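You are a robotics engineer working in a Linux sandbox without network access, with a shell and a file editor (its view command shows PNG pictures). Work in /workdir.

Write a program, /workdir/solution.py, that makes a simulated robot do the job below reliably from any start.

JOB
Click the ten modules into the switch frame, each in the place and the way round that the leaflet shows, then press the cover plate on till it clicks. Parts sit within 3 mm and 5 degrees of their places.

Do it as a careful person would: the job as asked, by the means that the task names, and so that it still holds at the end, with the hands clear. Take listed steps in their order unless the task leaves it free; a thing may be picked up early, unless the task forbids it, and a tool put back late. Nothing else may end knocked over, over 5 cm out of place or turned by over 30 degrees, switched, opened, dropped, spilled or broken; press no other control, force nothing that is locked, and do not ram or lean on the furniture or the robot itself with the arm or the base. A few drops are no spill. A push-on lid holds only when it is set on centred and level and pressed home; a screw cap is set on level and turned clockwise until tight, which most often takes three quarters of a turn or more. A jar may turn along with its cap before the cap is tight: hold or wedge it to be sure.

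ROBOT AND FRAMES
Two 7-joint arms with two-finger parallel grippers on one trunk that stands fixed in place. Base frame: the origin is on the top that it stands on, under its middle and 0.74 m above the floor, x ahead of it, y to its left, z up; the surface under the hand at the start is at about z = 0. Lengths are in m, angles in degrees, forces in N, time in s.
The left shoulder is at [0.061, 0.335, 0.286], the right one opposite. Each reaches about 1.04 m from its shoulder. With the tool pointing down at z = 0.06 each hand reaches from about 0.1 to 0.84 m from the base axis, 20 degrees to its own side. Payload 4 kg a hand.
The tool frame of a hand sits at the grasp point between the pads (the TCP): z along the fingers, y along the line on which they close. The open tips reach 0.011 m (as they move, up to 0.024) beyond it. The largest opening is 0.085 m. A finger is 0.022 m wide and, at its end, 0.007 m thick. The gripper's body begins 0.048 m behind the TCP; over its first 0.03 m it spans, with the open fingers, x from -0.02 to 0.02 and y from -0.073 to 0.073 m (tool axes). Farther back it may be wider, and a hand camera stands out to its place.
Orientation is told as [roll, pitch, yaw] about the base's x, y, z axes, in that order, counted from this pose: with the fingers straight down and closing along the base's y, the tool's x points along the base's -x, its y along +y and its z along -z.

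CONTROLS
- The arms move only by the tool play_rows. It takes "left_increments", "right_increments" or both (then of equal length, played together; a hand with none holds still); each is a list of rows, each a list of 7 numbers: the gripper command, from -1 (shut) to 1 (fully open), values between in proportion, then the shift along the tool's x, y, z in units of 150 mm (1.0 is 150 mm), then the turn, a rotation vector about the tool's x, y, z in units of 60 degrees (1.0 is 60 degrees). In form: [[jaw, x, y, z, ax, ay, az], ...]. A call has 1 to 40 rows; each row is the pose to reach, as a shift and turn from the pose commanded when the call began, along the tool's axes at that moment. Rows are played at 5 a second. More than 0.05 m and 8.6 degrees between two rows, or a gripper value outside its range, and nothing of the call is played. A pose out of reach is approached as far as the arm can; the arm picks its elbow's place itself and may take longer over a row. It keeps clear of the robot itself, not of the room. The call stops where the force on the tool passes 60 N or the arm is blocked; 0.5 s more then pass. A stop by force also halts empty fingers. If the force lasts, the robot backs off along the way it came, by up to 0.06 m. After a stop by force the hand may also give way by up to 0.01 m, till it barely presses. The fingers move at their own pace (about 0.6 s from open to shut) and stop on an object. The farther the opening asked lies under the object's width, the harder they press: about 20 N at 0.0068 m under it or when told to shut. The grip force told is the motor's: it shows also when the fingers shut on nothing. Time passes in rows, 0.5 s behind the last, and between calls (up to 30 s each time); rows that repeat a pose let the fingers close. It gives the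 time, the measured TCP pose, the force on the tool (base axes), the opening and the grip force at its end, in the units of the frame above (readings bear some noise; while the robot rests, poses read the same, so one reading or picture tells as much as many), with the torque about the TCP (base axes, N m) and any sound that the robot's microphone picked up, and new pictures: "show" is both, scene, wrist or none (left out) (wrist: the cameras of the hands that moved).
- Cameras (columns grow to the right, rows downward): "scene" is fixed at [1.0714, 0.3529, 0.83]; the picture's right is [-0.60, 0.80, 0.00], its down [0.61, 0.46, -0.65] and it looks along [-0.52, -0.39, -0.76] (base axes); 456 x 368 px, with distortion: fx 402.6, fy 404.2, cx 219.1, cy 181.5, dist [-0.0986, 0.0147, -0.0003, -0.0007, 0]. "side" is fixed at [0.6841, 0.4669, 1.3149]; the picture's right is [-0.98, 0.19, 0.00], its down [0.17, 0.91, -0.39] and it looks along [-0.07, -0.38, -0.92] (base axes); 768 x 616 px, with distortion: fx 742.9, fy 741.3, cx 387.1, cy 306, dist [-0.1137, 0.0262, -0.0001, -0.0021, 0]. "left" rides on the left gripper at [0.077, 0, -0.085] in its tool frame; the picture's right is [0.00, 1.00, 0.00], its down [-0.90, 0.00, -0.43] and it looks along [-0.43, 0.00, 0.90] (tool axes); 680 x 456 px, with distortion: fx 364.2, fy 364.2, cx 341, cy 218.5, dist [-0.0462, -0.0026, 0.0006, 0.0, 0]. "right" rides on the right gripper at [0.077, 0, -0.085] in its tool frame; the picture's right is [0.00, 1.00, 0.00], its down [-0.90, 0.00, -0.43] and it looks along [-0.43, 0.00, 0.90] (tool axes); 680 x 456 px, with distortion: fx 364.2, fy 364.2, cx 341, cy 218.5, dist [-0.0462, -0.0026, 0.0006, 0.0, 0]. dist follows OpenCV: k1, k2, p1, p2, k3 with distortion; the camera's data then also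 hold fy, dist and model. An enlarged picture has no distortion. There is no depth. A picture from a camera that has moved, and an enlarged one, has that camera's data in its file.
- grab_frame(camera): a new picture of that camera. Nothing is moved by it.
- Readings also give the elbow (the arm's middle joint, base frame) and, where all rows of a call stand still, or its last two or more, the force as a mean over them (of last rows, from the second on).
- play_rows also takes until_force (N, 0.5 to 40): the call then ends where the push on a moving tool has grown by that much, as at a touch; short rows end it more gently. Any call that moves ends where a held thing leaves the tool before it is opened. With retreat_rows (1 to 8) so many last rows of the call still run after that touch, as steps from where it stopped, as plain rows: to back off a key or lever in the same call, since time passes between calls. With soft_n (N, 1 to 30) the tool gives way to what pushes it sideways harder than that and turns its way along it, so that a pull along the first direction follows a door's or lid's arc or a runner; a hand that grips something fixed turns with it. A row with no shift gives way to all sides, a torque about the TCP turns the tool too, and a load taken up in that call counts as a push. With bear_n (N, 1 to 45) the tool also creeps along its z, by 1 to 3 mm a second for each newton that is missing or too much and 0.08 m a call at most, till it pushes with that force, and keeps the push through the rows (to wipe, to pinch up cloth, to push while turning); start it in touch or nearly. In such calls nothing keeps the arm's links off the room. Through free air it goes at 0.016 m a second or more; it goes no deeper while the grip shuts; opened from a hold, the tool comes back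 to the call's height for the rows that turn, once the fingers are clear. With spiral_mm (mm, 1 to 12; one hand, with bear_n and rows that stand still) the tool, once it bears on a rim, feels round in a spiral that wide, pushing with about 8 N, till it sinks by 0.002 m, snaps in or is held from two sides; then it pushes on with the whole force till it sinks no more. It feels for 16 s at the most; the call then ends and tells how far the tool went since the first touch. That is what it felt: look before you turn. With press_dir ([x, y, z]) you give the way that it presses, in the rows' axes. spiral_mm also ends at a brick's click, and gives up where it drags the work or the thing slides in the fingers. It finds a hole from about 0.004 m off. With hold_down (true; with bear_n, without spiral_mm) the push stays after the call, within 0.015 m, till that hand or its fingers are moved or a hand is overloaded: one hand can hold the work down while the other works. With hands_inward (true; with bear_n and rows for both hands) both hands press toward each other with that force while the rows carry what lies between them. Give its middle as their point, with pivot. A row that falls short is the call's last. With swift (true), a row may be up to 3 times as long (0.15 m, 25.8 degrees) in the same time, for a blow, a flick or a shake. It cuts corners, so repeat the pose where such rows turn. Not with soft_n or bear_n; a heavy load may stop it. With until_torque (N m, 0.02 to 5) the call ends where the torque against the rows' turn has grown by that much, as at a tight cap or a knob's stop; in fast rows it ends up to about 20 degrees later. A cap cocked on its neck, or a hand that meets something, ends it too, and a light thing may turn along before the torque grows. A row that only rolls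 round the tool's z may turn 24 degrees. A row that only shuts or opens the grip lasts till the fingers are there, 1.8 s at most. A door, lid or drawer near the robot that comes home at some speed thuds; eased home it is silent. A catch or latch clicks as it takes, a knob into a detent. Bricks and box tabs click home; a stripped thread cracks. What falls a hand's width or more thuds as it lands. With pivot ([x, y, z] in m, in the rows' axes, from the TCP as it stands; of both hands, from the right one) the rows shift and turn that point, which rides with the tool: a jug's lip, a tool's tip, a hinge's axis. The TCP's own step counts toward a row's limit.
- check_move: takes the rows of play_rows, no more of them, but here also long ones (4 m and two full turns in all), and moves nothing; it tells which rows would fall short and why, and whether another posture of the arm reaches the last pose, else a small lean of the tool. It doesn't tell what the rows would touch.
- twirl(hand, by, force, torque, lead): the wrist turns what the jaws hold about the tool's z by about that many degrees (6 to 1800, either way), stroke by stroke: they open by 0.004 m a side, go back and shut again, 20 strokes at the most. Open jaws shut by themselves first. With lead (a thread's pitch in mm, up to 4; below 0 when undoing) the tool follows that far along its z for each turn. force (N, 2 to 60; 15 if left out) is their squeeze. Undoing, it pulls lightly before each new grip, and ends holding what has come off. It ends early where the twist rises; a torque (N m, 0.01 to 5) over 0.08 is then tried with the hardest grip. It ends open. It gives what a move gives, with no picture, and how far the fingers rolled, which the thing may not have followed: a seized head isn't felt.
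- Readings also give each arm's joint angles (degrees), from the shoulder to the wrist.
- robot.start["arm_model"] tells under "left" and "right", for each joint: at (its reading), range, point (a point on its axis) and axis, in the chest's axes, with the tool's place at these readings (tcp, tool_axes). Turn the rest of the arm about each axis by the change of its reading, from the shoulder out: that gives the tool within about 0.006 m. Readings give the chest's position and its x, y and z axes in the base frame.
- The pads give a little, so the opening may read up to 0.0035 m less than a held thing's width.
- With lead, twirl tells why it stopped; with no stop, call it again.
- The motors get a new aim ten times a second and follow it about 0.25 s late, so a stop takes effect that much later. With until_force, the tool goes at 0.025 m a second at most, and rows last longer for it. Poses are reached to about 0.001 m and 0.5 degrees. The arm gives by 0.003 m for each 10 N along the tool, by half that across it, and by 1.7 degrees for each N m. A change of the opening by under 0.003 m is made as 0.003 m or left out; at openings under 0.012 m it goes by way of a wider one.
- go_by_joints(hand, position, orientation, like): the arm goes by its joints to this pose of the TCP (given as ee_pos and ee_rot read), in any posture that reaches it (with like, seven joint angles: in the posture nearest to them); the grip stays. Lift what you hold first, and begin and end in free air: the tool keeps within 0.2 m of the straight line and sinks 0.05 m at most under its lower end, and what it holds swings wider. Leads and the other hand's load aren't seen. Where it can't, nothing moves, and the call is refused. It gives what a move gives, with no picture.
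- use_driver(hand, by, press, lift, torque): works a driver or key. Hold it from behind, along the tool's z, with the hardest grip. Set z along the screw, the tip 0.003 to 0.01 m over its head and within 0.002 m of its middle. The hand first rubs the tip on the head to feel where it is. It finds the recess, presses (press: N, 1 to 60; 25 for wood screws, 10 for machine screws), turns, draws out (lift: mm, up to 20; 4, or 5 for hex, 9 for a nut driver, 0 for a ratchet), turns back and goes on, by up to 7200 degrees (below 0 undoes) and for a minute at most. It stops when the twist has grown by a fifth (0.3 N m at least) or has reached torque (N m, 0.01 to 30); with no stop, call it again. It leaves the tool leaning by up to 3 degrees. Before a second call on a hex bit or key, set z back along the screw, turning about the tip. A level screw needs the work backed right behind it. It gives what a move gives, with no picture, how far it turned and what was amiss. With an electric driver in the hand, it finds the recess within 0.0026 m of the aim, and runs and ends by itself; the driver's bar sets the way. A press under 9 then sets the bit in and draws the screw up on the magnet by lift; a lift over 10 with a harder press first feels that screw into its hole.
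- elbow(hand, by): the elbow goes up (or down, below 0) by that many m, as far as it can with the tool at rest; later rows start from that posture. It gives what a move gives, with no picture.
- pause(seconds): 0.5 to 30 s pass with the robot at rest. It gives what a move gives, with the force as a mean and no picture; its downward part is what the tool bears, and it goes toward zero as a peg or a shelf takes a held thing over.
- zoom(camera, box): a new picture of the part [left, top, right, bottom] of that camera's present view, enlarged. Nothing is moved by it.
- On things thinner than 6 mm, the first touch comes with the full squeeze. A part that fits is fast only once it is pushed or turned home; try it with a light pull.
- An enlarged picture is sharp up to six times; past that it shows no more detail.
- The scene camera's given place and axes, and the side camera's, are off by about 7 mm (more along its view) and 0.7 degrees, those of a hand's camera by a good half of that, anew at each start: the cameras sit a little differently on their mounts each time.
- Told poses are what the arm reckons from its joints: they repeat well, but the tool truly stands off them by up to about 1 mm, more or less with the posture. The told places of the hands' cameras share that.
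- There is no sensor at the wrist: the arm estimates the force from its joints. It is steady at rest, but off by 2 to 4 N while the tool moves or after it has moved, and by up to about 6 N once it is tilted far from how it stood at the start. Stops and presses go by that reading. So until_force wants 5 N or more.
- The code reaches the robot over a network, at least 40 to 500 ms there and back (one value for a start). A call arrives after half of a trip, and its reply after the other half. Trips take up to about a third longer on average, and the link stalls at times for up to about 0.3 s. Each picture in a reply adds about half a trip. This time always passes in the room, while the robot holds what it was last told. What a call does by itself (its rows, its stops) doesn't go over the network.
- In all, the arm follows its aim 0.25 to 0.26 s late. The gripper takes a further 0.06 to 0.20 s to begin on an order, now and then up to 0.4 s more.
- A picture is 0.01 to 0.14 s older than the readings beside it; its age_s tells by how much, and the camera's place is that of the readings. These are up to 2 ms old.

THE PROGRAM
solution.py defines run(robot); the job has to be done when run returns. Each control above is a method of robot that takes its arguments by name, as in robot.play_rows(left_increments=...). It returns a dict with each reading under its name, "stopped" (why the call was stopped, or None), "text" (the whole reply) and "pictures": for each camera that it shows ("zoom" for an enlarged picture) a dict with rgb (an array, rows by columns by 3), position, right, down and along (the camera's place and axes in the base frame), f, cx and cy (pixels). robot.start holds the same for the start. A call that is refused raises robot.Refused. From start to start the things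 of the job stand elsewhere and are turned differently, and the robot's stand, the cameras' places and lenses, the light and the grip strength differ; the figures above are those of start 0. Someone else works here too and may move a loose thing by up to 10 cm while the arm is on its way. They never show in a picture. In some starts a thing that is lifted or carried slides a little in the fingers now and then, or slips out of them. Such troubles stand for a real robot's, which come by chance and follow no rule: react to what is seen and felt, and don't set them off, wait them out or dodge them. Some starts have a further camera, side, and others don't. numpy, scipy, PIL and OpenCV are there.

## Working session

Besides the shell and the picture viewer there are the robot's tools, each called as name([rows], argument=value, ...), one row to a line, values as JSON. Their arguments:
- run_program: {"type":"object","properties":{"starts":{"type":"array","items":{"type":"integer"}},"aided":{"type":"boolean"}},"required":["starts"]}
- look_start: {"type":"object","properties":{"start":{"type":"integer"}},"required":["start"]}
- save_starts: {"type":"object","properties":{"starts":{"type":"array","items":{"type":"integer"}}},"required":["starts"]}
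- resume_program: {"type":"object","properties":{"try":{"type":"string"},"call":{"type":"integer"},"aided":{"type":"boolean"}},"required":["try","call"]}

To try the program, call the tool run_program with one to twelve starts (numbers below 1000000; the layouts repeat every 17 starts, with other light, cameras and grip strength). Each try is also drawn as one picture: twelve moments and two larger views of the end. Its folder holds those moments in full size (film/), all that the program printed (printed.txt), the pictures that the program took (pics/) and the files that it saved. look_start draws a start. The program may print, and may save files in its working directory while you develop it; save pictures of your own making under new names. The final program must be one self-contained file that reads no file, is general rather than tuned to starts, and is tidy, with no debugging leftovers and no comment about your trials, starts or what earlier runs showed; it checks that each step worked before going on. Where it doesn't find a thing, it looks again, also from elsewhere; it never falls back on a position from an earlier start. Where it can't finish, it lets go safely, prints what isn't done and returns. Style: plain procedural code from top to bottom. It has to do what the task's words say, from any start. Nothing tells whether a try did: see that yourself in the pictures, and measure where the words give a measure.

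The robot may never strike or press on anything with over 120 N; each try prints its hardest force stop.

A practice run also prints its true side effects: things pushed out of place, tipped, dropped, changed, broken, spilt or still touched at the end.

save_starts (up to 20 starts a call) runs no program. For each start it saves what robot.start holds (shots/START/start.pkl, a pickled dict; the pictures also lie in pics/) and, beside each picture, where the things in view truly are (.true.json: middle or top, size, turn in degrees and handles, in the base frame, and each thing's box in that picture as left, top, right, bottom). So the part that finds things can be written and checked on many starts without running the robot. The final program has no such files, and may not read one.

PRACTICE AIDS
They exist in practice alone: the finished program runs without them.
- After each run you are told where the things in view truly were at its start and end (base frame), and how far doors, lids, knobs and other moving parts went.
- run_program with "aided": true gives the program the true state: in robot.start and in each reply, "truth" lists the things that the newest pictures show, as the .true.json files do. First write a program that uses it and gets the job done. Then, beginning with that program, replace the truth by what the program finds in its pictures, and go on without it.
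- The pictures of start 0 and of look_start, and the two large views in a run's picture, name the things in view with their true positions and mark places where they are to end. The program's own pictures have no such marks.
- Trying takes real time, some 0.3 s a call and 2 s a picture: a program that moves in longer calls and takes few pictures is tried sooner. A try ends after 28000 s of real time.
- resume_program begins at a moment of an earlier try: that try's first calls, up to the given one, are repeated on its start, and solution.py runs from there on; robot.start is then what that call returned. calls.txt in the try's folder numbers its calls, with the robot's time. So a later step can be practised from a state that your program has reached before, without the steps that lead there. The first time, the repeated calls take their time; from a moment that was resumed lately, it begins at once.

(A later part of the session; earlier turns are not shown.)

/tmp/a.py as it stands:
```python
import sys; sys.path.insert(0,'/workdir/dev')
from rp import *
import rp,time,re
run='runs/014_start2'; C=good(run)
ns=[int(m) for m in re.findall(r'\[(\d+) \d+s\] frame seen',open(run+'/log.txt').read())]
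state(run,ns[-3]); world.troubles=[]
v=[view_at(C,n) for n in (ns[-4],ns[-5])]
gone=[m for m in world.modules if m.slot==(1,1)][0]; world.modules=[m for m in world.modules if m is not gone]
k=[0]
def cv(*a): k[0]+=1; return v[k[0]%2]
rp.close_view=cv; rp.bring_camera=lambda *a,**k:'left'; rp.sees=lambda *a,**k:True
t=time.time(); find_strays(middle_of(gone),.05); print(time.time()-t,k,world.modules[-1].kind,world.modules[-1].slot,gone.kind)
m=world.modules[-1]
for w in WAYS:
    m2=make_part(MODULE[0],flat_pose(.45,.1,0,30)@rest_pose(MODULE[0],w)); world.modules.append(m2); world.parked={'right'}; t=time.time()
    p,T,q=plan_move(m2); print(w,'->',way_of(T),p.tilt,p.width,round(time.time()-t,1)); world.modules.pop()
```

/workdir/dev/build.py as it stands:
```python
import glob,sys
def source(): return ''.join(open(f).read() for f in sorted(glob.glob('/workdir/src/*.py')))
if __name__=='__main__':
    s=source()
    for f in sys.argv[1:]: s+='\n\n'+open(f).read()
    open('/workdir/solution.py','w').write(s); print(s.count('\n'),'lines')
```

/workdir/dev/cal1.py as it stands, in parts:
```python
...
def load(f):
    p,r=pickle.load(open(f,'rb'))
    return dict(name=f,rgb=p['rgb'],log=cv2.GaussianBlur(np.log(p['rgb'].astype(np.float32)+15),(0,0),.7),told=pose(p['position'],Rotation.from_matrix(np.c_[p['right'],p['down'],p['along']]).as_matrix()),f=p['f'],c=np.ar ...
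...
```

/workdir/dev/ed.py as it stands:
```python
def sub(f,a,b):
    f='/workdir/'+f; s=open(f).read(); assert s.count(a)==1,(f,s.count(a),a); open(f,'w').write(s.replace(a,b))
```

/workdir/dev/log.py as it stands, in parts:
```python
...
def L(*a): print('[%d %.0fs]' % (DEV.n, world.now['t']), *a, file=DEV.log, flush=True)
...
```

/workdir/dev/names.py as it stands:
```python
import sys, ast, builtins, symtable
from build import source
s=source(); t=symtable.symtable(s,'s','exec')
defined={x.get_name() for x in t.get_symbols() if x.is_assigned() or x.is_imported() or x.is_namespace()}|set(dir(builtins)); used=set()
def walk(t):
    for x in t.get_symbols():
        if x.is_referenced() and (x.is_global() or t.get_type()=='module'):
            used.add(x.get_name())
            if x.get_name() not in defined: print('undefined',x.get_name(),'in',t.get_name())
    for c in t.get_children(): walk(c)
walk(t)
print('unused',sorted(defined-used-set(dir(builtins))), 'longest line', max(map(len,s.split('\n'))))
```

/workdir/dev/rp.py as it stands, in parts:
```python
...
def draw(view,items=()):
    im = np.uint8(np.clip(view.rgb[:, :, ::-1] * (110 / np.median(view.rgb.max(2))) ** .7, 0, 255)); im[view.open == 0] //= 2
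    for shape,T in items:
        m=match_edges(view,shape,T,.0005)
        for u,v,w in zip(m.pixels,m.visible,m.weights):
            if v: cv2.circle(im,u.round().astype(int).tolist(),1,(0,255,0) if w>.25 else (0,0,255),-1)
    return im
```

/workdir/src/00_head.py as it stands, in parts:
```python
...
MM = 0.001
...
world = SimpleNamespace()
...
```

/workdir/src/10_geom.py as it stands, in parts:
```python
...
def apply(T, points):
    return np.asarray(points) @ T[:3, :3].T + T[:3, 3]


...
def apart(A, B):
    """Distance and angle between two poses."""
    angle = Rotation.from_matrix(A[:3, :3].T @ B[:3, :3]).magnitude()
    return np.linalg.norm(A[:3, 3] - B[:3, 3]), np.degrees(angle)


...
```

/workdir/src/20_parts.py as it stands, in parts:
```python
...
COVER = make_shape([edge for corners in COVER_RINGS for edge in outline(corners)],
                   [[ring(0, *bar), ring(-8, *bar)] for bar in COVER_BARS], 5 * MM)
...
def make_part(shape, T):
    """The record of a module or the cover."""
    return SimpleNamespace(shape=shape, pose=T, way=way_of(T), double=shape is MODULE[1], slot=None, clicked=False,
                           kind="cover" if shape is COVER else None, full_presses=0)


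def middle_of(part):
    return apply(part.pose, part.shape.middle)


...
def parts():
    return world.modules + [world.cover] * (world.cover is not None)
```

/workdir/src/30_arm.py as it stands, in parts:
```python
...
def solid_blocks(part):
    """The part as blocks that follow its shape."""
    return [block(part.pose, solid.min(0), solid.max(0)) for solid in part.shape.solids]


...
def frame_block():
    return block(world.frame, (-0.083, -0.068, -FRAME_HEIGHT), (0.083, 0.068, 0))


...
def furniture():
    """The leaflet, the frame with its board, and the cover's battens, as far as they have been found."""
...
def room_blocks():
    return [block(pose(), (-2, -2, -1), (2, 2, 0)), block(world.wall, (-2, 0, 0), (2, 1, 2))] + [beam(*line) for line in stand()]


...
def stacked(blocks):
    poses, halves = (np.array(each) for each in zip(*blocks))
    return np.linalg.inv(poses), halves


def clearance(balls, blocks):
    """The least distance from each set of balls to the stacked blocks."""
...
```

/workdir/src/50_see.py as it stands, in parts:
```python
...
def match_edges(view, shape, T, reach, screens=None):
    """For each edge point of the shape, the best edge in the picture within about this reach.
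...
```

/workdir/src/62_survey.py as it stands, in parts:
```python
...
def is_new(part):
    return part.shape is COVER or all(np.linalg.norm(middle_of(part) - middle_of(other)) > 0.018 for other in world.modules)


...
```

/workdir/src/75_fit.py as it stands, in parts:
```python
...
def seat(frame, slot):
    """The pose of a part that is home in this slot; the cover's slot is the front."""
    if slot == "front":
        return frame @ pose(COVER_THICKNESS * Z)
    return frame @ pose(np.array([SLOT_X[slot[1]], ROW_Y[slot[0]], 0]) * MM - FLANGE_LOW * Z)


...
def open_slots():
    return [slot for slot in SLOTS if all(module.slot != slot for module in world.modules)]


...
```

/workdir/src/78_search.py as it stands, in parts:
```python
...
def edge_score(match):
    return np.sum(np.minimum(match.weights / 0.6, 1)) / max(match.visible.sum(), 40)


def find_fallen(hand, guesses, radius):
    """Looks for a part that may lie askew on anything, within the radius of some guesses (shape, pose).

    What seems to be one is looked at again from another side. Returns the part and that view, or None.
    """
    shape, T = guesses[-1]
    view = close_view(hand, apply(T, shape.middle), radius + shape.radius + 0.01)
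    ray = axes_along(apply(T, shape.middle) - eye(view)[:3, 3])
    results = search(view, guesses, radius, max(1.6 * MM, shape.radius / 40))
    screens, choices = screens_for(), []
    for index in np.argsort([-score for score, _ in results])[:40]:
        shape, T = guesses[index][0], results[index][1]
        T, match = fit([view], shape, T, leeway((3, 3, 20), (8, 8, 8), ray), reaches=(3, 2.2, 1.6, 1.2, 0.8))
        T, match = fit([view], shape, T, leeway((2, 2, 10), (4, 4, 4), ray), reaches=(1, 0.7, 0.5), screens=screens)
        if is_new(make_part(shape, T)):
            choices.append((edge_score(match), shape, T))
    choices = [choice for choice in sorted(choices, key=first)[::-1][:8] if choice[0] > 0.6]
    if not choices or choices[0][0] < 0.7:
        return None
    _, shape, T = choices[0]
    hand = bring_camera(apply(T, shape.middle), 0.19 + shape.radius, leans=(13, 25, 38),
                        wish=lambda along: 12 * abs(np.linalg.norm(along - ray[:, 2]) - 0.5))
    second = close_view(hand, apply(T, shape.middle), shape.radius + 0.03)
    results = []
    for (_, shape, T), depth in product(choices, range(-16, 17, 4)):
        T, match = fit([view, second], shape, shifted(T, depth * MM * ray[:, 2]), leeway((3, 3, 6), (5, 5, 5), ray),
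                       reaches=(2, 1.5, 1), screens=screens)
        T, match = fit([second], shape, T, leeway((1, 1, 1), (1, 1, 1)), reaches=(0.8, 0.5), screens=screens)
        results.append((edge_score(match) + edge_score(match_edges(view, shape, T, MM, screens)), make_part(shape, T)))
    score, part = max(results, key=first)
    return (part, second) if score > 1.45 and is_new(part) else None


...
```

```bash
cd /workdir && cat >> /tmp/a.py <<'EOF'
EOF
sed -i '/^m=world.modules/,$d' /tmp/a.py && cat >> /tmp/a.py <<'EOF'
m=world.modules[-1]; print(len(world.modules),m.way,(m.pose-gone.pose)[:3,3]*1e3,apart(m.pose,gone.pose))
cv2.imwrite('/tmp/m.png',np.hstack([draw(x,[(m.shape,m.pose)]) for x in v]))
EOF
python3 /tmp/a.py
```

```text
10.223082065582275 [4] blank None indicator
10 upright [-22.069936    41.58700371 -12.27457622] (0.04865414857824054, 93.36411855748803)
```

View /tmp/m.png

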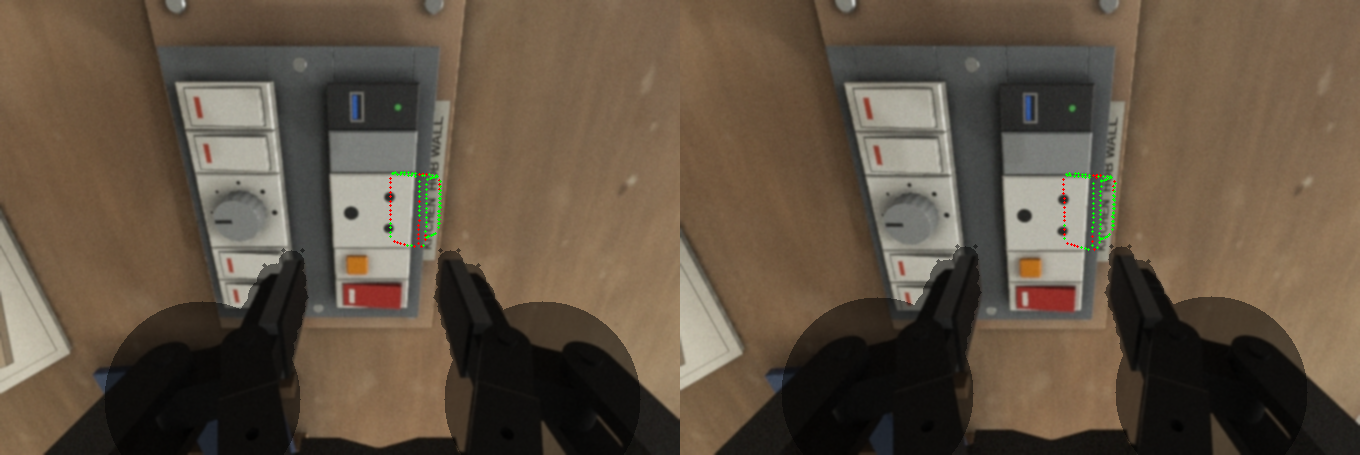

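```bash
cd /workdir && python3 -c "
import json,glob
f=glob.glob('shots/0/**/*left.true.json',recursive=True)[0]; d=json.load(open(f)); print(type(d), str(d)[:700])"; python3 - <<'EOF'
import sys,re; sys.path.insert(0,'/workdir/dev')
from ed import sub
sub('src/78_search.py','''def find_fallen(''','''def can_lie(part):
    """Whether the part could be where it seems to be: on something, and in nothing but an open slot."""
    middle, points = middle_of(part), apply(part.pose, np.vstack([part.shape.corners, part.shape.points]))
    blocks = room_blocks()[:1] + furniture() + [each for other in parts() for each in solid_blocks(other)]
    over_slot = any(np.linalg.norm((seat(world.frame, slot)[:3, 3] - middle)[:2]) < 0.025 for slot in open_slots())
    room = clearance(np.c_[points, np.zeros(len(points))], stacked(blocks))
    in_frame = clearance(np.array([[*middle, 0]]), stacked([frame_block()])) < 6 * MM
    return is_new(part) and points[:, 2].min() > -5 * MM and room < 6 * MM and (over_slot or not in_frame)


def find_fallen(''')
sub('src/78_search.py','''        if is_new(make_part(shape, T)):
''','''        if is_new(make_part(shape, T)):
''')
sub('src/78_search.py','''        results.append((edge_score(match) + edge_score(match_edges(view, shape, T, MM, screens)), make_part(shape, T)))
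    score, part = max(results, key=first)
    return (part, second) if score > 1.45 and is_new(part) else None
''','''        part = make_part(shape, T)
        results.append(((edge_score(match) + edge_score(match_edges(view, shape, T, MM, screens))) * can_lie(part), part))
    score, part = max(results, key=first)
    return (part, second) if score > 1.45 else None
''')
EOF
cat > dev/aid.py <<'EOF'
# aided labelling: logs the truth and vetoes false finds
def true_near(p, cover=False):
    c = [(np.linalg.norm(np.subtract(t.get('middle') or t.get('top'), p)), t['name'], t.get('middle')) for t in world.now.get('truth') or [] if ('cover' in t['name']) == cover and not any(w in t['name'] for w in ('leaflet', 'tape', 'frame', 'rest', 'coil', 'reel'))]
    return min(c, default=(9, None, None))
_ffa = find_fallen
def find_fallen(hand, guesses, radius):
    r = _ffa(hand, guesses, radius)
    if r:
        d = true_near(middle_of(r[0]), r[0].shape is COVER); L('TRUTH', 'ok' if d[0] < .009 else 'FALSE', round(d[0] * 1e3, 1), d[1:])
        if d[0] > .009: return None
    return r
_fst = find_strays
def find_strays(focus, radius):
    _fst(focus, radius)
    if len(world.modules) < 10: L('MISSED', radius, focus.round(3))
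EOF
python3 dev/names.py
```

```text
<class 'dict'> {'time_s': 0.0, 'things': [{'name': 'light switch', 'centre': [0.473, 0.016, 0.011], 'size': [0.022, 0.045, 0.035], 'yaw': -56.0, 'tilt': 85, 'foot_top_z': [-0.002, 0.023], 'box': [200, 141, 250, 190]}, {'name': 'light switch', 'centre': [0.421, 0.175, 0.011], 'size': [0.022, 0.045, 0.035], 'yaw': 51.0, 'tilt': 85, 'foot_top_z': [-0.002, 0.023], 'box': [347, 90, 397, 142]}, {'name': 'fan regulator', 'centre': [0.649, -0.1, 0.022], 'size': [0.044, 0.045, 0.043], 'yaw': -8.0, 'tilt': 0, 'foot_top_z': [0.0, 0.043], 'box': [131, 280, 175, 321]}, {'name': 'light switch', 'centre': [0.278, 0.123, 0.011], 'size': [0.022, 0.045, 0.035], 'yaw': -32.0, 'tilt': 85, 'foot_top_z': [-0.002, 0.023], 'box':
unused ['run'] longest line 134
```

```bash
cd /workdir && ls && ls src dev && wc -l src/* && cat dev/aid.py dev/drop.py dev/build.py
```

```text
dev
pics
runs
shots
solution.py
src
src_v1
start0
view
dev:
aid.py
build.py
cal1.py
cal2.py
col.py
drop.py
ed.py
faces.py
faces2.py
faces3.py
kin0.py
leaf.py
log.py
mont.py
names.py
prof.py
rect.py
replay.py
rp.py
st.py
t1.py
t2.py
t_map.py
tr.py
x1.py
x2.py
x3.py
xkin.py
xlib.py

src:
00_head.py
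10_geom.py
20_parts.py
30_arm.py
40_move.py
50_see.py
60_find.py
62_survey.py
70_handle.py
75_fit.py
78_search.py
80_cover.py
90_run.py
   33 src/00_head.py
   99 src/10_geom.py
  110 src/20_parts.py
  280 src/30_arm.py
  125 src/40_move.py
  215 src/50_see.py
  111 src/60_find.py
  236 src/62_survey.py
  295 src/70_handle.py
  135 src/75_fit.py
  136 src/78_search.py
   51 src/80_cover.py
  104 src/90_run.py
 1930 total
# aided labelling: logs the truth and vetoes false finds
def true_near(p, cover=False):
    c = [(np.linalg.norm(np.subtract(t.get('middle') or t.get('top'), p)), t['name'], t.get('middle')) for t in world.now.get('truth') or [] if ('cover' in t['name']) == cover and not any(w in t['name'] for w in ('leaflet', 'tape', 'frame', 'rest', 'coil', 'reel'))]
    return min(c, default=(9, None, None))
_ffa = find_fallen
def find_fallen(hand, guesses, radius):
    r = _ffa(hand, guesses, radius)
    if r:
        d = true_near(middle_of(r[0]), r[0].shape is COVER); L('TRUTH', 'ok' if d[0] < .009 else 'FALSE', round(d[0] * 1e3, 1), d[1:])
        if d[0] > .009: return None
    return r
_fst = find_strays
def find_strays(focus, radius):
    _fst(focus, radius)
    if len(world.modules) < 10: L('MISSED', radius, focus.round(3))
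# stress test: lets loads fall over the frame, the board and the cover
DEV.rs = None; DEV.drops = 0; DEV.limit = 3000
_carry = carry
def carry(target, posture):
    if DEV.rs is None: DEV.rs = np.random.default_rng(int(world.frame[0, 3] * 1e7) % 100000)
    rs = DEV.rs; ld = world.load; cover = ld.part.shape is COVER
    to_slot = target[2, 3] > .02
    if DEV.drops < 30 and rs.random() < (.7 if cover else .55 if to_slot else .12):
        u = rs.random()
        if cover: xy = rs.normal(0, .02, 2) + target[:2, 3] + rs.uniform(0, .9) ** 2 * (ld.part.pose - target)[:2, 3]
        elif u < .4 and to_slot: xy = target[:2, 3] + rs.normal(0, .005, 2)
        elif u < .88: xy = apply(world.frame, np.append(rs.uniform(-1, 1, 2) * [.11, .085], 0))[:2]
        else: xy = apply(world.cover.pose, np.append(rs.uniform(-1, 1, 2) * [.09, .075], 0))[:2]
        for k in range(12):
            t = nudged(pose((*xy, rs.uniform(.005, .04) + (.035 if cover else .012)), target[:3, :3]), np.r_[0, 0, 0, np.radians(rs.normal(0, (3, 3, 15) if cover else (6, 6, 10 + 5 * k)))])
            T = shifted(t, STAND_OFF * Z) @ np.linalg.inv(ld.held); q, c = best_posture(ld.hand, T, obstacles(ld.hand, ld.part), joints(ld.hand))
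            if c < np.inf:
                _carry(t, q); DEV.drops += 1; DEV.setbacks -= 1; L('DROP', M(ld.part)); slide(ld.hand, gap=opening(ld.hand) + .012); slide(ld.hand, gap=0); follow_load()
    _carry(target, posture)
import glob,sys
def source(): return ''.join(open(f).read() for f in sorted(glob.glob('/workdir/src/*.py')))
if __name__=='__main__':
    s=source()
    for f in sys.argv[1:]: s+='\n\n'+open(f).read()
    open('/workdir/solution.py','w').write(s); print(s.count('\n'),'lines')
```

```bash
cd /workdir && cat src/00_head* src/10_geom* src/20_parts*
```

```text
"""Clicks ten modules into a switch frame as its leaflet shows, then presses the cover plate on.

Lengths are in m unless marked mm, angles in degrees. A pose is a 4 x 4 matrix in the base frame.
"""
from itertools import product
from types import SimpleNamespace

import cv2
import numpy as np
from numpy.lib.stride_tricks import sliding_window_view
from scipy.optimize import least_squares
from scipy.spatial import ConvexHull
from scipy.spatial.transform import Rotation

MM = 0.001
X, Y, Z = np.eye(3)
HANDS = ("left", "right")
DOWN = np.diag([-1.0, 1.0, -1.0])  # the tool's axes at zero roll, pitch and yaw
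HALF_TURN = np.diag([-1.0, -1.0, 1.0, 1.0])
FULL_OPENING = 0.0852

# The leaflet, with the frame's label toward the reader: the top row, then the bottom row, left to right.
LEAFLET_ROWS = (("light switch", "light switch", "fan regulator", "light switch", "light switch"),
                ("power switch", "indicator", "socket", "blank", "charger"))

# All that is known of the robot and the room; run() fills it.
world = SimpleNamespace()


class Setback(Exception):
    """A step did not work out."""


# ---------------------------------------------------------------- poses

def turn(axis, degrees):
    """Rotation matrix about an axis."""
    axis = np.asarray(axis, float)
    return Rotation.from_rotvec(axis / np.linalg.norm(axis) * np.radians(degrees)).as_matrix()


def axes_along(direction):
    """Axes whose z has this direction."""
    return Rotation.align_vectors([direction], [Z])[0].as_matrix()


def pose(position=(0, 0, 0), axes=np.eye(3)):
    result = np.eye(4)
    result[:3, :3], result[:3, 3] = axes, position
    return result


def flat_pose(x, y, z, yaw):
    return pose((x, y, z), turn(Z, yaw))


def apply(T, points):
    return np.asarray(points) @ T[:3, :3].T + T[:3, 3]


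def shifted(T, shift):
    return pose(T[:3, 3] + shift, T[:3, :3])


def nudged(T, step):
    """T shifted by step[:3] and turned about its own origin by the rotation vector step[3:]."""
    return pose(T[:3, 3] + step[:3], Rotation.from_rotvec(step[3:]).as_matrix() @ T[:3, :3])


def apart(A, B):
    """Distance and angle between two poses."""
    angle = Rotation.from_matrix(A[:3, :3].T @ B[:3, :3]).magnitude()
    return np.linalg.norm(A[:3, 3] - B[:3, 3]), np.degrees(angle)


def heading(direction):
    return np.degrees(np.arctan2(direction[1], direction[0]))


def first(entries):
    return entries[0]


def grid(*ranges):
    return np.stack(np.meshgrid(*ranges, indexing="ij"), -1).reshape(-1, len(ranges))


# ---------------------------------------------------------------- shapes

def ring(z, half_x, half_y, x=0, y=0):
    """Corners in m of a level rectangle given in mm."""
    return np.array([[x + a * half_x, y + b * half_y, z] for a, b in ((1, 1), (-1, 1), (-1, -1), (1, -1))]) * MM


def outline(corners):
    return list(zip(corners, np.roll(corners, -1, 0)))


def loft_edges(rings):
    edges = [edge for corners in rings for edge in outline(corners)]
    return edges + [edge for low, high in zip(rings, rings[1:]) for edge in zip(low, high)]


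def make_shape(edges, solids, spacing):
    """A shape is a set of points along its edges, and the convex solids that can hide them."""
    points, tangents = [], []
    for a, b in edges:
        length = np.linalg.norm(b - a)
        count = int(length / spacing)
        for k in range(count if count > 1 else 0):
            points.append(a + (b - a) * (k + 1) / (count + 1))
            tangents.append((b - a) / length)
    solids = [np.vstack(solid) for solid in solids]
    corners = np.vstack(solids)
    return SimpleNamespace(points=np.array(points), tangents=np.array(tangents), solids=solids, corners=corners,
                           planes=[np.unique(ConvexHull(solid).equations.round(6), axis=0) for solid in solids],
                           middle=(corners.min(0) + corners.max(0)) / 2, radius=np.linalg.norm(np.ptp(corners, axis=0)) / 2)


def hidden(points, eye, shape, T):
    """Which points the shape, standing at T, hides from the eye."""
    back = np.linalg.inv(T)
    eye = apply(back, eye)
    rays = apply(back, points) - eye
    result = np.zeros(len(points), bool)
    for planes in shape.planes:
        rate = rays @ planes[:, :3].T
        cross = -(planes[:, :3] @ eye + planes[:, 3] + 0.1 * MM) / np.where(np.abs(rate) < 1e-9, 1e-9, rate)
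        enter = np.where(rate <= -1e-9, cross, 0).max(1)
        leave = np.where(rate > -1e-9, cross, 1).min(1)
        result |= enter < np.minimum(leave, 1)
    return result


# ---------------------------------------------------------------- the parts

# A module's origin is the middle of its back, z points to its face and y to the top of its face.
FLANGE_LOW = 22 * MM  # the foot of the flange, which comes to lie on the frame
WIDER = 11.25  # mm on either side, for a double module


def module_shape(wider):
    body = [ring(0, 7.7 + wider, 17.4), ring(4, 9.3 + wider, 19), ring(22, 9.3 + wider, 19)]
    flange = [ring(22, 11 + wider, 22.3), ring(30, 11 + wider, 22.3), ring(31, 10 + wider, 21.3)]
    return make_shape(loft_edges(body[1:]) + outline(body[0]) + loft_edges(flange[:2]), [body, flange], 3 * MM)


MODULE = module_shape(0), module_shape(WIDER)  # a single one and a double one

# What each face shows: x, y, z in mm, and the colour there in a light that makes the bench look like WOOD.
WOOD, WHITE, GREY, DARK, BLACK = (120, 95, 65), (190, 187, 160), (125, 127, 113), (62, 61, 54), (45, 45, 38)
RED, ORANGE, GREEN, BLUE = (175, 60, 45), (200, 120, 25), (80, 170, 70), (60, 100, 165)
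FACES = {
    "light switch": [(0, 12.7, 32.5, RED), (0, 6, 33, WHITE), (0, -6, 34, WHITE), (0, -12.7, 34.5, WHITE)],
    "power switch": [(0, 12.7, 32.5, WHITE), (0, 6, 33, RED), (0, -6, 34, RED), (0, -12.7, 34.5, RED)],
    "indicator": [(0, 12, 34, ORANGE), (0, 6, 34, ORANGE), (0, -6, 31, WHITE), (0, -12, 31, WHITE)],
    "charger": [(3, 9, 31, BLUE), (-3, 9, 31, BLUE), (0, 0, 31, DARK), (0, -7, 31, DARK), (0, -12, 31, GREEN)],
    "blank": [(0, 12.7, 31, GREY), (0, 6, 31, GREY), (0, -6, 31, GREY), (0, -12.7, 31, GREY)],
    "socket": [(0, 11.5, 31, BLACK), (9.5, -9.5, 31, BLACK), (-9.5, -9.5, 31, BLACK), (0, 0, 31, WHITE)],
    "fan regulator": [(0, 9, 43, BLACK), (0, 4, 43, BLACK), (0, -7, 43, GREY), (7, 0, 43, GREY), (-17, 17, 31, WHITE)],
}
DOUBLE_KINDS = ("socket", "fan regulator")

# What stands out of a face: half x, half y and the height of its top in mm.
KNOBS = {"light switch": (8.5, 18, 35), "power switch": (8.5, 18, 35), "indicator": (6, 15, 34), "fan regulator": (13, 13, 43)}

# The frame's origin is the middle of its top, y points away from its label.
FRAME_HEIGHT, BOARD_HEIGHT = 48.4 * MM, 12 * MM
ROW_Y, SLOT_X = (36, -36), (-56.25, -33.75, 0, 33.75, 56.25)  # mm
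SLOTS = list(product(range(2), range(5)))  # row and column


def frame_shape(filled=()):
    """The frame, with the flanges of modules in these slots."""
    rings = [ring(0, 83, 68), ring(-5, 83, 68)]
    solids = [rings[:]]
    for row, column in SLOTS:
        x, y = SLOT_X[column], ROW_Y[row]
        wider = 0 if x else WIDER
        if (row, column) in filled:
            rings.append(ring(8.5, 10.7 + wider, 22, x, y))
            solids.append([ring(0, 10.7 + wider, 22, x, y), rings[-1]])
        else:
            rings.append(ring(0, 9.7 + wider, 19.4, x, y))
    return make_shape([edge for corners in rings for edge in outline(corners)], solids, 5 * MM)


FRAME = frame_shape()

# The cover's origin is the middle of its top. It lies on battens at first.
COVER_THICKNESS, COVER_BAR, BATTEN_HEIGHT = 8 * MM, 26.2 * MM, 18 * MM
COVER_RINGS = [ring(0, 89, 74), ring(-8, 89, 74)] + [ring(0, 68, 22.9, 0, y) for y in ROW_Y]
COVER_BARS = [(89, 13.1, 0, 0), (89, 7.55, 0, 66.45), (89, 7.55, 0, -66.45), (10.5, 74, 78.5, 0), (10.5, 74, -78.5, 0)]
COVER = make_shape([edge for corners in COVER_RINGS for edge in outline(corners)],
                   [[ring(0, *bar), ring(-8, *bar)] for bar in COVER_BARS], 5 * MM)

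# The leaflet's origin is the middle of its front foot, y points to its back.
LEAFLET_WIDTH, LEAFLET_DEPTH, LEAFLET_HEIGHT, LEAFLET_LEAN = 0.42, 0.193, 0.265, 25


# The ways in which a part can lie on the bench.
WAYS = {"upright": np.eye(3), "side": turn(Y, -84.6), "end": turn(X, 79.6), "face": turn(Y, 180)}


def rest_pose(shape, way):
    """The pose in which the shape lies this way on the bench, with its middle over the origin."""
    corners = shape.corners @ WAYS[way].T
    low, high = corners.min(0), corners.max(0)
    return pose(-np.append((low + high)[:2] / 2, low[2]), WAYS[way])


def way_of(T):
    return ("side", "end", "upright" if T[2, 2] > 0 else "face")[np.abs(T[2, :3]).argmax()]


def make_part(shape, T):
    """The record of a module or the cover."""
    return SimpleNamespace(shape=shape, pose=T, way=way_of(T), double=shape is MODULE[1], slot=None, clicked=False,
                           kind="cover" if shape is COVER else None, full_presses=0)


def middle_of(part):
    return apply(part.pose, part.shape.middle)


def lies_flat(part):
    """Whether the part rests on the bench itself."""
    rest = rest_pose(part.shape, part.way)
    return abs(part.pose[2, 3] - rest[2, 3]) < 4 * MM and np.abs(np.abs(part.pose[2, :3]) - np.abs(rest[2, :3])).max() < 0.06


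def troubles_at(point):
    """How many steps have failed with a part at this place."""
    return sum(np.linalg.norm(each[:2] - point[:2]) < 0.03 for each in world.troubles)


def failures(part):
    return troubles_at(middle_of(part))


def parts():
    return world.modules + [world.cover] * (world.cover is not None)
```

```bash
cd /workdir && cat src/30_arm* src/40_move*
```

```text
# ---------------------------------------------------------------- the arms and what they must not touch

def read_arm(model, chest):
    """Shoulder, link lengths and joint senses, found by turning all joints of the model back to zero."""
    points, axes = np.array(model["point"] + [model["tcp"]]), np.array(model["axis"])
    tool_axes = np.array(model["tool_axes"]).T
    for i, angle in enumerate(model["at"]):
        back = turn(axes[i], -angle)
        points[i + 1:] = (points[i + 1:] - points[i]) @ back.T + points[i]
        axes[i + 1:] = axes[i + 1:] @ back.T
        tool_axes = back @ tool_axes
    points += chest
    limits = np.array(model["range"])
    limits[5, 0] = 3  # the wrist is only ever bent one way
    return SimpleNamespace(shoulder=np.append(points[0, :2], points[1, 2]), lengths=np.diff(points[1::2, 2]),
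                           senses=axes.round().sum(1), tool_axes=tool_axes.round(), limits=limits)


def forward(hand, postures):
    """Elbows, wrists and tool poses for rows of joint angles."""
    arm = world.arms[hand]
    angles = np.atleast_2d(postures) * arm.senses
    upper = Rotation.from_euler("ZYZ", angles[:, :3], degrees=True).as_matrix()
    lower = upper @ Rotation.from_rotvec(angles[:, 3:4] * Y, degrees=True).as_matrix()
    last = lower @ Rotation.from_euler("ZYZ", angles[:, 4:], degrees=True).as_matrix()
    elbows = arm.shoulder + arm.lengths[0] * upper[:, :, 2]
    wrists = elbows + arm.lengths[1] * lower[:, :, 2]
    tools = np.tile(np.eye(4), (len(angles), 1, 1))
    tools[:, :3, :3], tools[:, :3, 3] = last @ arm.tool_axes, wrists + arm.lengths[2] * last[:, :, 2]
    return elbows, wrists, tools


def ball_joint_angles(axes):
    """Both sets of z-y-z angles that give these axes."""
    angles = np.degrees([np.arctan2(axes[:, 1, 2], axes[:, 0, 2]), np.arccos(np.clip(axes[:, 2, 2], -1, 1)),
                         np.arctan2(axes[:, 2, 1], -axes[:, 2, 0])]).T
    return angles, angles * [1, -1, 1] + [180, 0, 180]


def backward(hand, T):
    """Rows of joint angles that put the tool at T, with the elbow at various places."""
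    arm = world.arms[hand]
    upper_arm, forearm, hand_length = arm.lengths
    span = T[:3, 3] - hand_length * T[:3, 2] - arm.shoulder
    length = np.linalg.norm(span)
    if not 0.25 < length < upper_arm + forearm - 0.008:
        return np.zeros((0, 7))
    along = span / length
    across = np.cross(along, Z) / np.linalg.norm(along[:2])
    foot = (upper_arm ** 2 + length ** 2 - forearm ** 2) / (2 * length)
    swivel = np.radians(np.arange(-65, 66, 10))[:, None]
    elbows = foot * along + np.sqrt(upper_arm ** 2 - foot ** 2) * (
        np.cos(swivel) * np.cross(across, along) + np.sin(swivel) * across)
    upper, lower = elbows / upper_arm, (span - elbows) / forearm
    hinge = np.cross(upper, lower)
    hinge /= np.linalg.norm(hinge, axis=1, keepdims=True)
    bend = np.degrees(np.arccos(np.sum(upper * lower, 1, keepdims=True)))
    shoulders = ball_joint_angles(np.stack([np.cross(hinge, upper), hinge, upper], 2))
    wrists = ball_joint_angles(np.stack([np.cross(hinge, lower), hinge, lower], 1) @ T[:3, :3] @ arm.tool_axes.T)
    postures = (np.vstack([np.hstack([a, bend, b]) for a in shoulders for b in wrists]) * arm.senses + 180) % 360 - 180
    return postures[within_limits(hand, postures)]


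def within_limits(hand, postures):
    low, high = world.arms[hand].limits.T
    return np.all((postures > low + 7) & (postures < high - 7), -1)


def tip_depth(gap):
    """How far the fingertips reach beyond the TCP at this opening."""
    return (np.sqrt(57 ** 2 - (gap / MM / 2 - 6.1) ** 2) - 32.8) * MM


def hand_balls(gap):
    """The hand as balls in the tool frame: rows of x, y, z and radius."""
    half, tip = gap / MM / 2, tip_depth(gap) / MM
    finger = [(x, half + 3.5, tip - z, 3.5) for x in (-7.5, 0, 7.5) for z in (3.5, 10, 17, 24, 31)]
    finger += [(x, half + y, tip, 0) for x in (-11, 11) for y in (0, 7)] + [(x, half + 13, tip - 6, 0) for x in (-8, 8)]
    finger += [(x, half + 8, tip - z, 5.5) for x in (-3.5, 3.5) for z in (11, 20, 29, 38)]
    finger += [(0, half + 16, tip - 55, 19), (0, 52 + half / 5, -75, 18), (0, 18, -72, 27), (55, 25, -157, 28)]
    body = [(-43, 0, -104, 24), (81, 0, -101, 23)] + [(0, 0, -z, 42) for z in range(120, 310, 30)]
    return np.vstack([finger, np.multiply(finger, [1, -1, 1, 1]), body]) * MM


def placed(T, balls):
    """Balls given in the frame of T, for one pose or a stack of them."""
    middles = balls[:, :3] @ np.swapaxes(T[..., :3, :3], -1, -2) + T[..., None, :3, 3]
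    return np.concatenate([middles, np.broadcast_to(balls[:, 3:], middles[..., :1].shape)], -1)


def link_balls(hand, postures, outset=0.6):
    """The upper arm, from this share of its length on, and the forearm as balls; one set for each posture."""
    elbows, wrists, _ = forward(hand, postures)
    shoulder = world.arms[hand].shoulder
    middles = np.concatenate([np.linspace(shoulder + outset * (elbows - shoulder), elbows, 7, axis=1),
                              np.linspace(elbows, wrists, 7, axis=1)], 1)
    return np.concatenate([middles, np.full(middles[..., :1].shape, 0.058)], -1)


def block(T, low, high):
    """An obstacle: the box between two corners in the frame of T, as its pose and half sizes."""
    return T @ pose(np.add(low, high) / 2), np.subtract(high, low) / 2


def grown(blocks, margin):
    return [(T, half + margin) for T, half in blocks]


def beam(a, b, radius):
    """An obstacle round the line from a to b."""
    return block(pose(a, axes_along(b - a)), (-radius,) * 3, (radius, radius, np.linalg.norm(b - a) + radius))


def part_blocks(part):
    """The part as obstacles: its body, and what stands out of its face."""
    blocks = [block(part.pose, part.shape.corners.min(0), part.shape.corners.max(0))]
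    knob = KNOBS.get(part.kind or ("fan regulator" if part.double else "light switch"))
    if knob:
        blocks.append(block(part.pose, np.multiply(knob, (-MM, -MM, 0)), np.multiply(knob, MM)))
    return blocks


def solid_blocks(part):
    """The part as blocks that follow its shape."""
    return [block(part.pose, solid.min(0), solid.max(0)) for solid in part.shape.solids]


def all_part_blocks(spare=None):
    return [each for part in parts() if part is not spare for each in part_blocks(part)]


def stand():
    """The robot's post, mast, head and arm columns, each as its two ends and its radius."""
    lines = [((0, 0, 0), (0, 0, 0.06), 0.05), ((0, 0, 0.1), (-0.17, 0, 0.85), 0.035),
             ((-0.17, -0.04, 0.9), (-0.17, 0.04, 0.9), 0.07)]
    lines += [(arm.shoulder * [1, 1, 0], arm.shoulder, 0.052) for arm in world.arms.values()]
    return [(np.array(a), np.array(b), radius) for a, b, radius in lines]


def frame_block():
    return block(world.frame, (-0.083, -0.068, -FRAME_HEIGHT), (0.083, 0.068, 0))


def leaflet_blocks():
    half, slant = LEAFLET_WIDTH / 2 + 0.005, LEAFLET_HEIGHT / np.cos(np.radians(LEAFLET_LEAN))
    return [block(world.leaflet @ pose(axes=turn(X, -LEAFLET_LEAN)), (-half, 0, 0), (half, 0.01, slant)),
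            block(world.leaflet, (-half, 0.12, 0), (half, LEAFLET_DEPTH, LEAFLET_HEIGHT)),
            block(world.leaflet, (-half, 0.06, 0), (half, 0.12, LEAFLET_HEIGHT / 2))]


def furniture():
    """The leaflet, the frame with its board, and the cover's battens, as far as they have been found."""
    blocks = leaflet_blocks()
    if world.frame is not None:
        board = block(world.frame, (-0.12, -0.085, -FRAME_HEIGHT), (0.12, 0.085, BOARD_HEIGHT - FRAME_HEIGHT + 2 * MM))
        blocks += [frame_block(), board]
    return blocks + world.battens


def big_things():
    """What can hide a module on the bench."""
    return leaflet_blocks() + [frame_block()] + (part_blocks(world.cover) if world.cover else [])


def room_blocks():
    return [block(pose(), (-2, -2, -1), (2, 2, 0)), block(world.wall, (-2, 0, 0), (2, 1, 2))] + [beam(*line) for line in stand()]


def obstacles(hand, spare=None, as_now=False):
    """All that this hand and its arm must keep clear of, the other arm parked or as it is now.

    Spare is a part to leave out.
    """
    other = other_hand(hand)
    elbow, wrist, T = (each[0] for each in forward(other, joints(other) if as_now else world.parking[other]))
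    blocks = [beam(world.arms[other].shoulder, elbow, 0.06), beam(elbow, wrist, 0.06),
              block(T, (-0.1, -0.1, -0.31), (0.1, 0.1, 0.03))]
    return stacked(blocks + room_blocks() + furniture() + all_part_blocks(spare) + world.clutter)


def stacked(blocks):
    poses, halves = (np.array(each) for each in zip(*blocks))
    return np.linalg.inv(poses), halves


def clearance(balls, blocks):
    """The least distance from each set of balls to the stacked blocks."""
    backs, halves = blocks
    local = (balls[..., :3] @ backs[:, :3, :3].reshape(-1, 3).T).reshape(*balls.shape[:-1], -1, 3) + backs[:, :3, 3]
    beyond = np.abs(local) - halves
    distance = np.linalg.norm(np.maximum(beyond, 0), axis=-1) + np.minimum(beyond.max(-1), 0)
    return (distance.min(-1) - balls[..., 3]).min(-1)


def screened(points, eye, blocks):
    """Which points the stacked blocks hide from the eye."""
    backs, halves = blocks
    origins = backs[:, :3, :3] @ eye + backs[:, :3, 3]
    rays = np.einsum("bij,nj->nbi", backs[:, :3, :3], points - eye) + 1e-12
    near, far = (-np.sign(rays) * halves - origins) / rays, (np.sign(rays) * halves - origins) / rays
    return np.any(near.max(-1) < np.minimum(far.min(-1), 0.995), 1)


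def screens_for(part=None):
    """The frame and all other parts, as stacked blocks that can hide this part."""
    return stacked(grown([frame_block()] + [each for other in parts() if other is not part for each in solid_blocks(other)], -MM / 2))


def best_posture(hand, T, blocks, near):
    """The easiest posture for this tool pose that keeps the arm clear, and its cost; near is the posture before."""
    postures = backward(hand, T)
    if not len(postures):
        return None, np.inf
    room = clearance(link_balls(hand, postures), blocks)
    low, high = world.arms[hand].limits.T
    spare = np.minimum(postures - low, high - postures)
    elbows = forward(hand, postures)[0]
    cost = (np.abs(postures - near).max(1) / 100 + np.abs(postures - near).sum(1) / 400
            + 12 * (elbows[:, 2].max() - elbows[:, 2]) + 30 * np.maximum(0.1 - room, 0)
            + np.maximum(28 - spare, 0).sum(1) / 10 + np.maximum(45 - postures[:, 3], 0) / 15
            + np.maximum(np.abs(postures[:, 4]) - 90, 0) / 50 + np.where(room < 0.025, np.inf, 0))
    return postures[cost.argmin()], cost.min()


def direct_legs(hand, start, end):
    """The straight line in joint angles, cut into legs on which the tool goes straight enough for go_by_joints."""
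    track = forward(hand, np.linspace(start, end, 15))[2][:, :3, 3]
    if (np.linalg.norm(track - np.linspace(track[0], track[-1], 15), axis=1).max() < 0.15
            and track[:, 2].min() > min(track[0, 2], track[-1, 2]) - 0.03):
        return [end]
    return direct_legs(hand, start, (start + end) / 2) + direct_legs(hand, (start + end) / 2, end)


def room_on(hand, postures, balls, blocks):
    """The places of the tool in these postures, and the clearances of the hand and of the arm."""
    tools = forward(hand, postures)[2]
    return tools[:, :3, 3], np.c_[clearance(placed(tools, balls), blocks), clearance(link_balls(hand, postures), blocks)]


def way_is_free(hand, way, balls, blocks, ends, growth):
    """Whether straight lines through these postures keep clear.

    Ends holds the places and clearances at the outset and the goal; from there the clearance must grow at this rate.
    """
    for stride, (start, end) in product((6, 1), list(zip(way, way[1:]))):
        count = int(np.max(np.abs(end - start) / (1.5, 1.5, 1.5, 1.5, 3, 3, 5))) + 6
        places, room = room_on(hand, np.linspace(start, end, count)[stride // 2::stride], balls, blocks)
        needed = ends[1] - 0.004 + growth * np.linalg.norm(places[:, None] - ends[0], axis=2)[..., None]
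        if np.any(room < np.minimum(needed.min(1), (0.028, 0.04))):
            return False
    return True


def plan_way(hand, goal, balls, blocks, detour):
    """Postures that lead from the present one to the goal: straight, over a rise or, with detour, round about."""
    start = joints(hand)
    ends = room_on(hand, np.array([start, goal]), balls, blocks)
    ways = [[start, goal]]
    for lift in np.outer([3, 6, 10, 15, 22, 30], np.eye(7)[1]):
        ways += [[start, *(start + np.outer(stops, goal - start) - lift), goal] for stops in ([0.5], [0.8], [0.2], [0, 1])]
    for growth, way in product((0.2, 0.05), [] if detour else ways):
        if within_limits(hand, np.array(way))[1:-1].all() and way_is_free(hand, way, balls, blocks, ends, growth):
            return way
    trees = [[start]], [[goal]]
    for spread in np.repeat([8, 15, 25, 40], 3):
        vias = start + world.random.uniform(0, 1, (60, 1)) * (goal - start) + world.random.normal(0, spread, (60, 7))
        vias = vias[within_limits(hand, vias)]
        tools = forward(hand, vias)[2]
        vias = vias[(clearance(placed(tools, balls), blocks) > 0.05) & (tools[:, 2, 2] < -0.4)]
        for via in sorted(vias, key=lambda q: np.abs(q - start).max() + np.abs(q - goal).max()):
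            links = [next((way for way in tree[:1] + sorted(tree[1:], key=lambda way: np.abs(way[-1] - via).sum())[:2]
                           if way_is_free(hand, [way[-1], via], balls, blocks, ends, 0.03)), None) for tree in trees]
            if all(links):
                return links[0] + [via] + links[1][::-1]
            for tree, way in zip(trees, links):
                if way:
                    tree.append(way + [via])
    raise Setback("no free way for the arm")


# ---------------------------------------------------------------- moving

def command(name, **arguments):
    """Calls the robot and keeps its readings."""
    try:
        reply = getattr(world.robot, name)(**arguments)
    except world.robot.Refused as refusal:
        raise Setback(f"{name} was refused: {refusal}") from None
    world.now.update(reply)
    world.clicks += any(word in str(reply.get("heard")) for word in ("snap", "click"))
    return reply


def other_hand(hand):
    return HANDS[hand == HANDS[0]]


def tool(hand):
    axes = Rotation.from_euler("xyz", world.now[hand + "_ee_rot"], degrees=True).as_matrix()
    return pose(world.now[hand + "_ee_pos"], axes @ DOWN)


def joints(hand):
    return np.array(world.now[hand + "_joint angles"], float)


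def opening(hand):
    return world.now[hand + "_finger_gap"]


def slide(hand, T=None, gap=None, step=0.02, rest=2, **options):
    """Moves the tool straight to T, with the fingers told to take this gap, and lets it come to rest."""
    if gap is not None:
        world.gaps[hand] = gap
    change = np.eye(4) if T is None else np.linalg.inv(tool(hand)) @ T
    shift, twist = change[:3, 3], Rotation.from_matrix(change[:3, :3]).as_rotvec(degrees=True)
    count = int(min(max(np.linalg.norm(shift) / step, np.linalg.norm(twist) / 4), 39 - rest)) + 1
    jaw = 2 * world.gaps[hand] / FULL_OPENING - 1
    rows = [np.r_[jaw, part * shift / 0.15, part * twist / 60].tolist()
            for part in np.minimum(np.arange(1, count + rest + 1) / count, 1)]
    return command("play_rows", **{hand + "_increments": rows}, **options)


def slide_exactly(hand, T, **options):
    for _ in range(3):
        distance, angle = apart(tool(hand), T)
        if distance < 0.5 * MM and angle < 0.4:
            return
        if slide(hand, T, **options)["stopped"]:
            raise Setback("the hand met something")


def lower(hand, T, force=10):
    """Moves slowly to T, or until the hand is pushed back. Returns how far above T it has stopped."""
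    slide(hand, T, step=0.005, until_force=force)
    return tool(hand)[2, 3] - T[2, 3]


def rise(hand, height):
    """Lifts the tool straight up. After a hard push one move falls short."""
    T = shifted(tool(hand), height * Z)
    slide(hand, T, step=0.012, rest=1)
    if apart(tool(hand), T)[0] > 0.005:
        slide(hand, T, step=0.012, rest=1)


def travel(hand, T, posture, load=np.zeros((0, 4)), spare=None):
    """Goes through free air to the tool pose T; load is what the hand holds, as balls in the tool frame."""
    balls = np.vstack([hand_balls(opening(hand)), load])
    for attempt in range(4):
        way = plan_way(hand, posture, balls, obstacles(hand, spare, as_now=True), detour=attempt > 0)
        legs = [leg for start, end in zip(way, way[1:]) for leg in direct_legs(hand, start, end)]
        try:
            for like, goal in zip(legs, list(forward(hand, legs)[2][:-1]) + [T]):
                angles = Rotation.from_matrix(goal[:3, :3] @ DOWN).as_euler("xyz", degrees=True)
                reply = command("go_by_joints", hand=hand, position=goal[:3, 3].tolist(),
                                orientation=angles.tolist(), like=like.tolist())
                if reply["stopped"]:
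                    break
        except Setback:
            continue
        if apart(tool(hand), T)[0] > 0.01:
            raise Setback("the arm was stopped on its way")
        return
    raise Setback("the arm found no way")


def parking_posture(hand):
    """A posture with the hand drawn up before its own shoulder, out of the other one's way."""
    shoulder = world.arms[hand].shoulder
    blocks = stacked(room_blocks() + furniture())
    choices = []
    for outward, yaw in grid([0.1, 0.05, 0, -0.05, -0.1], [0, 90]):
        T = pose(shoulder + [0.21, outward * np.sign(shoulder[1]), 0.09], turn(Z, yaw) @ DOWN)
        if clearance(np.array([[*T[:3, 3] + 0.1 * Z, 0.11]]), blocks) > 0.03:
            posture, cost = best_posture(hand, T, blocks, np.array([0, -15, 0, 110, 0, 85, 90]))
            choices.append((cost - 6 * outward, posture))
    return cheapest(choices, "no place to park the arm")[1]


def park(hand):
    posture = np.append(world.parking[hand][:6], joints(hand)[6].clip(-160, 160))
    travel(hand, forward(hand, posture)[2][0], posture)
    world.parked.add(hand)


def working_hand():
    return min(HANDS, key=lambda hand: hand in world.parked)


def take_turn(hand):
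    """Makes this hand the working one."""
    if other_hand(hand) not in world.parked:
        park(other_hand(hand))
    world.parked.discard(hand)


def cheapest(choices, complaint):
    """The choice with the lowest cost, which is its first entry."""
    best = min(choices, key=first, default=(np.inf,))
    if best[0] == np.inf:
        raise Setback(complaint)
    return best
```

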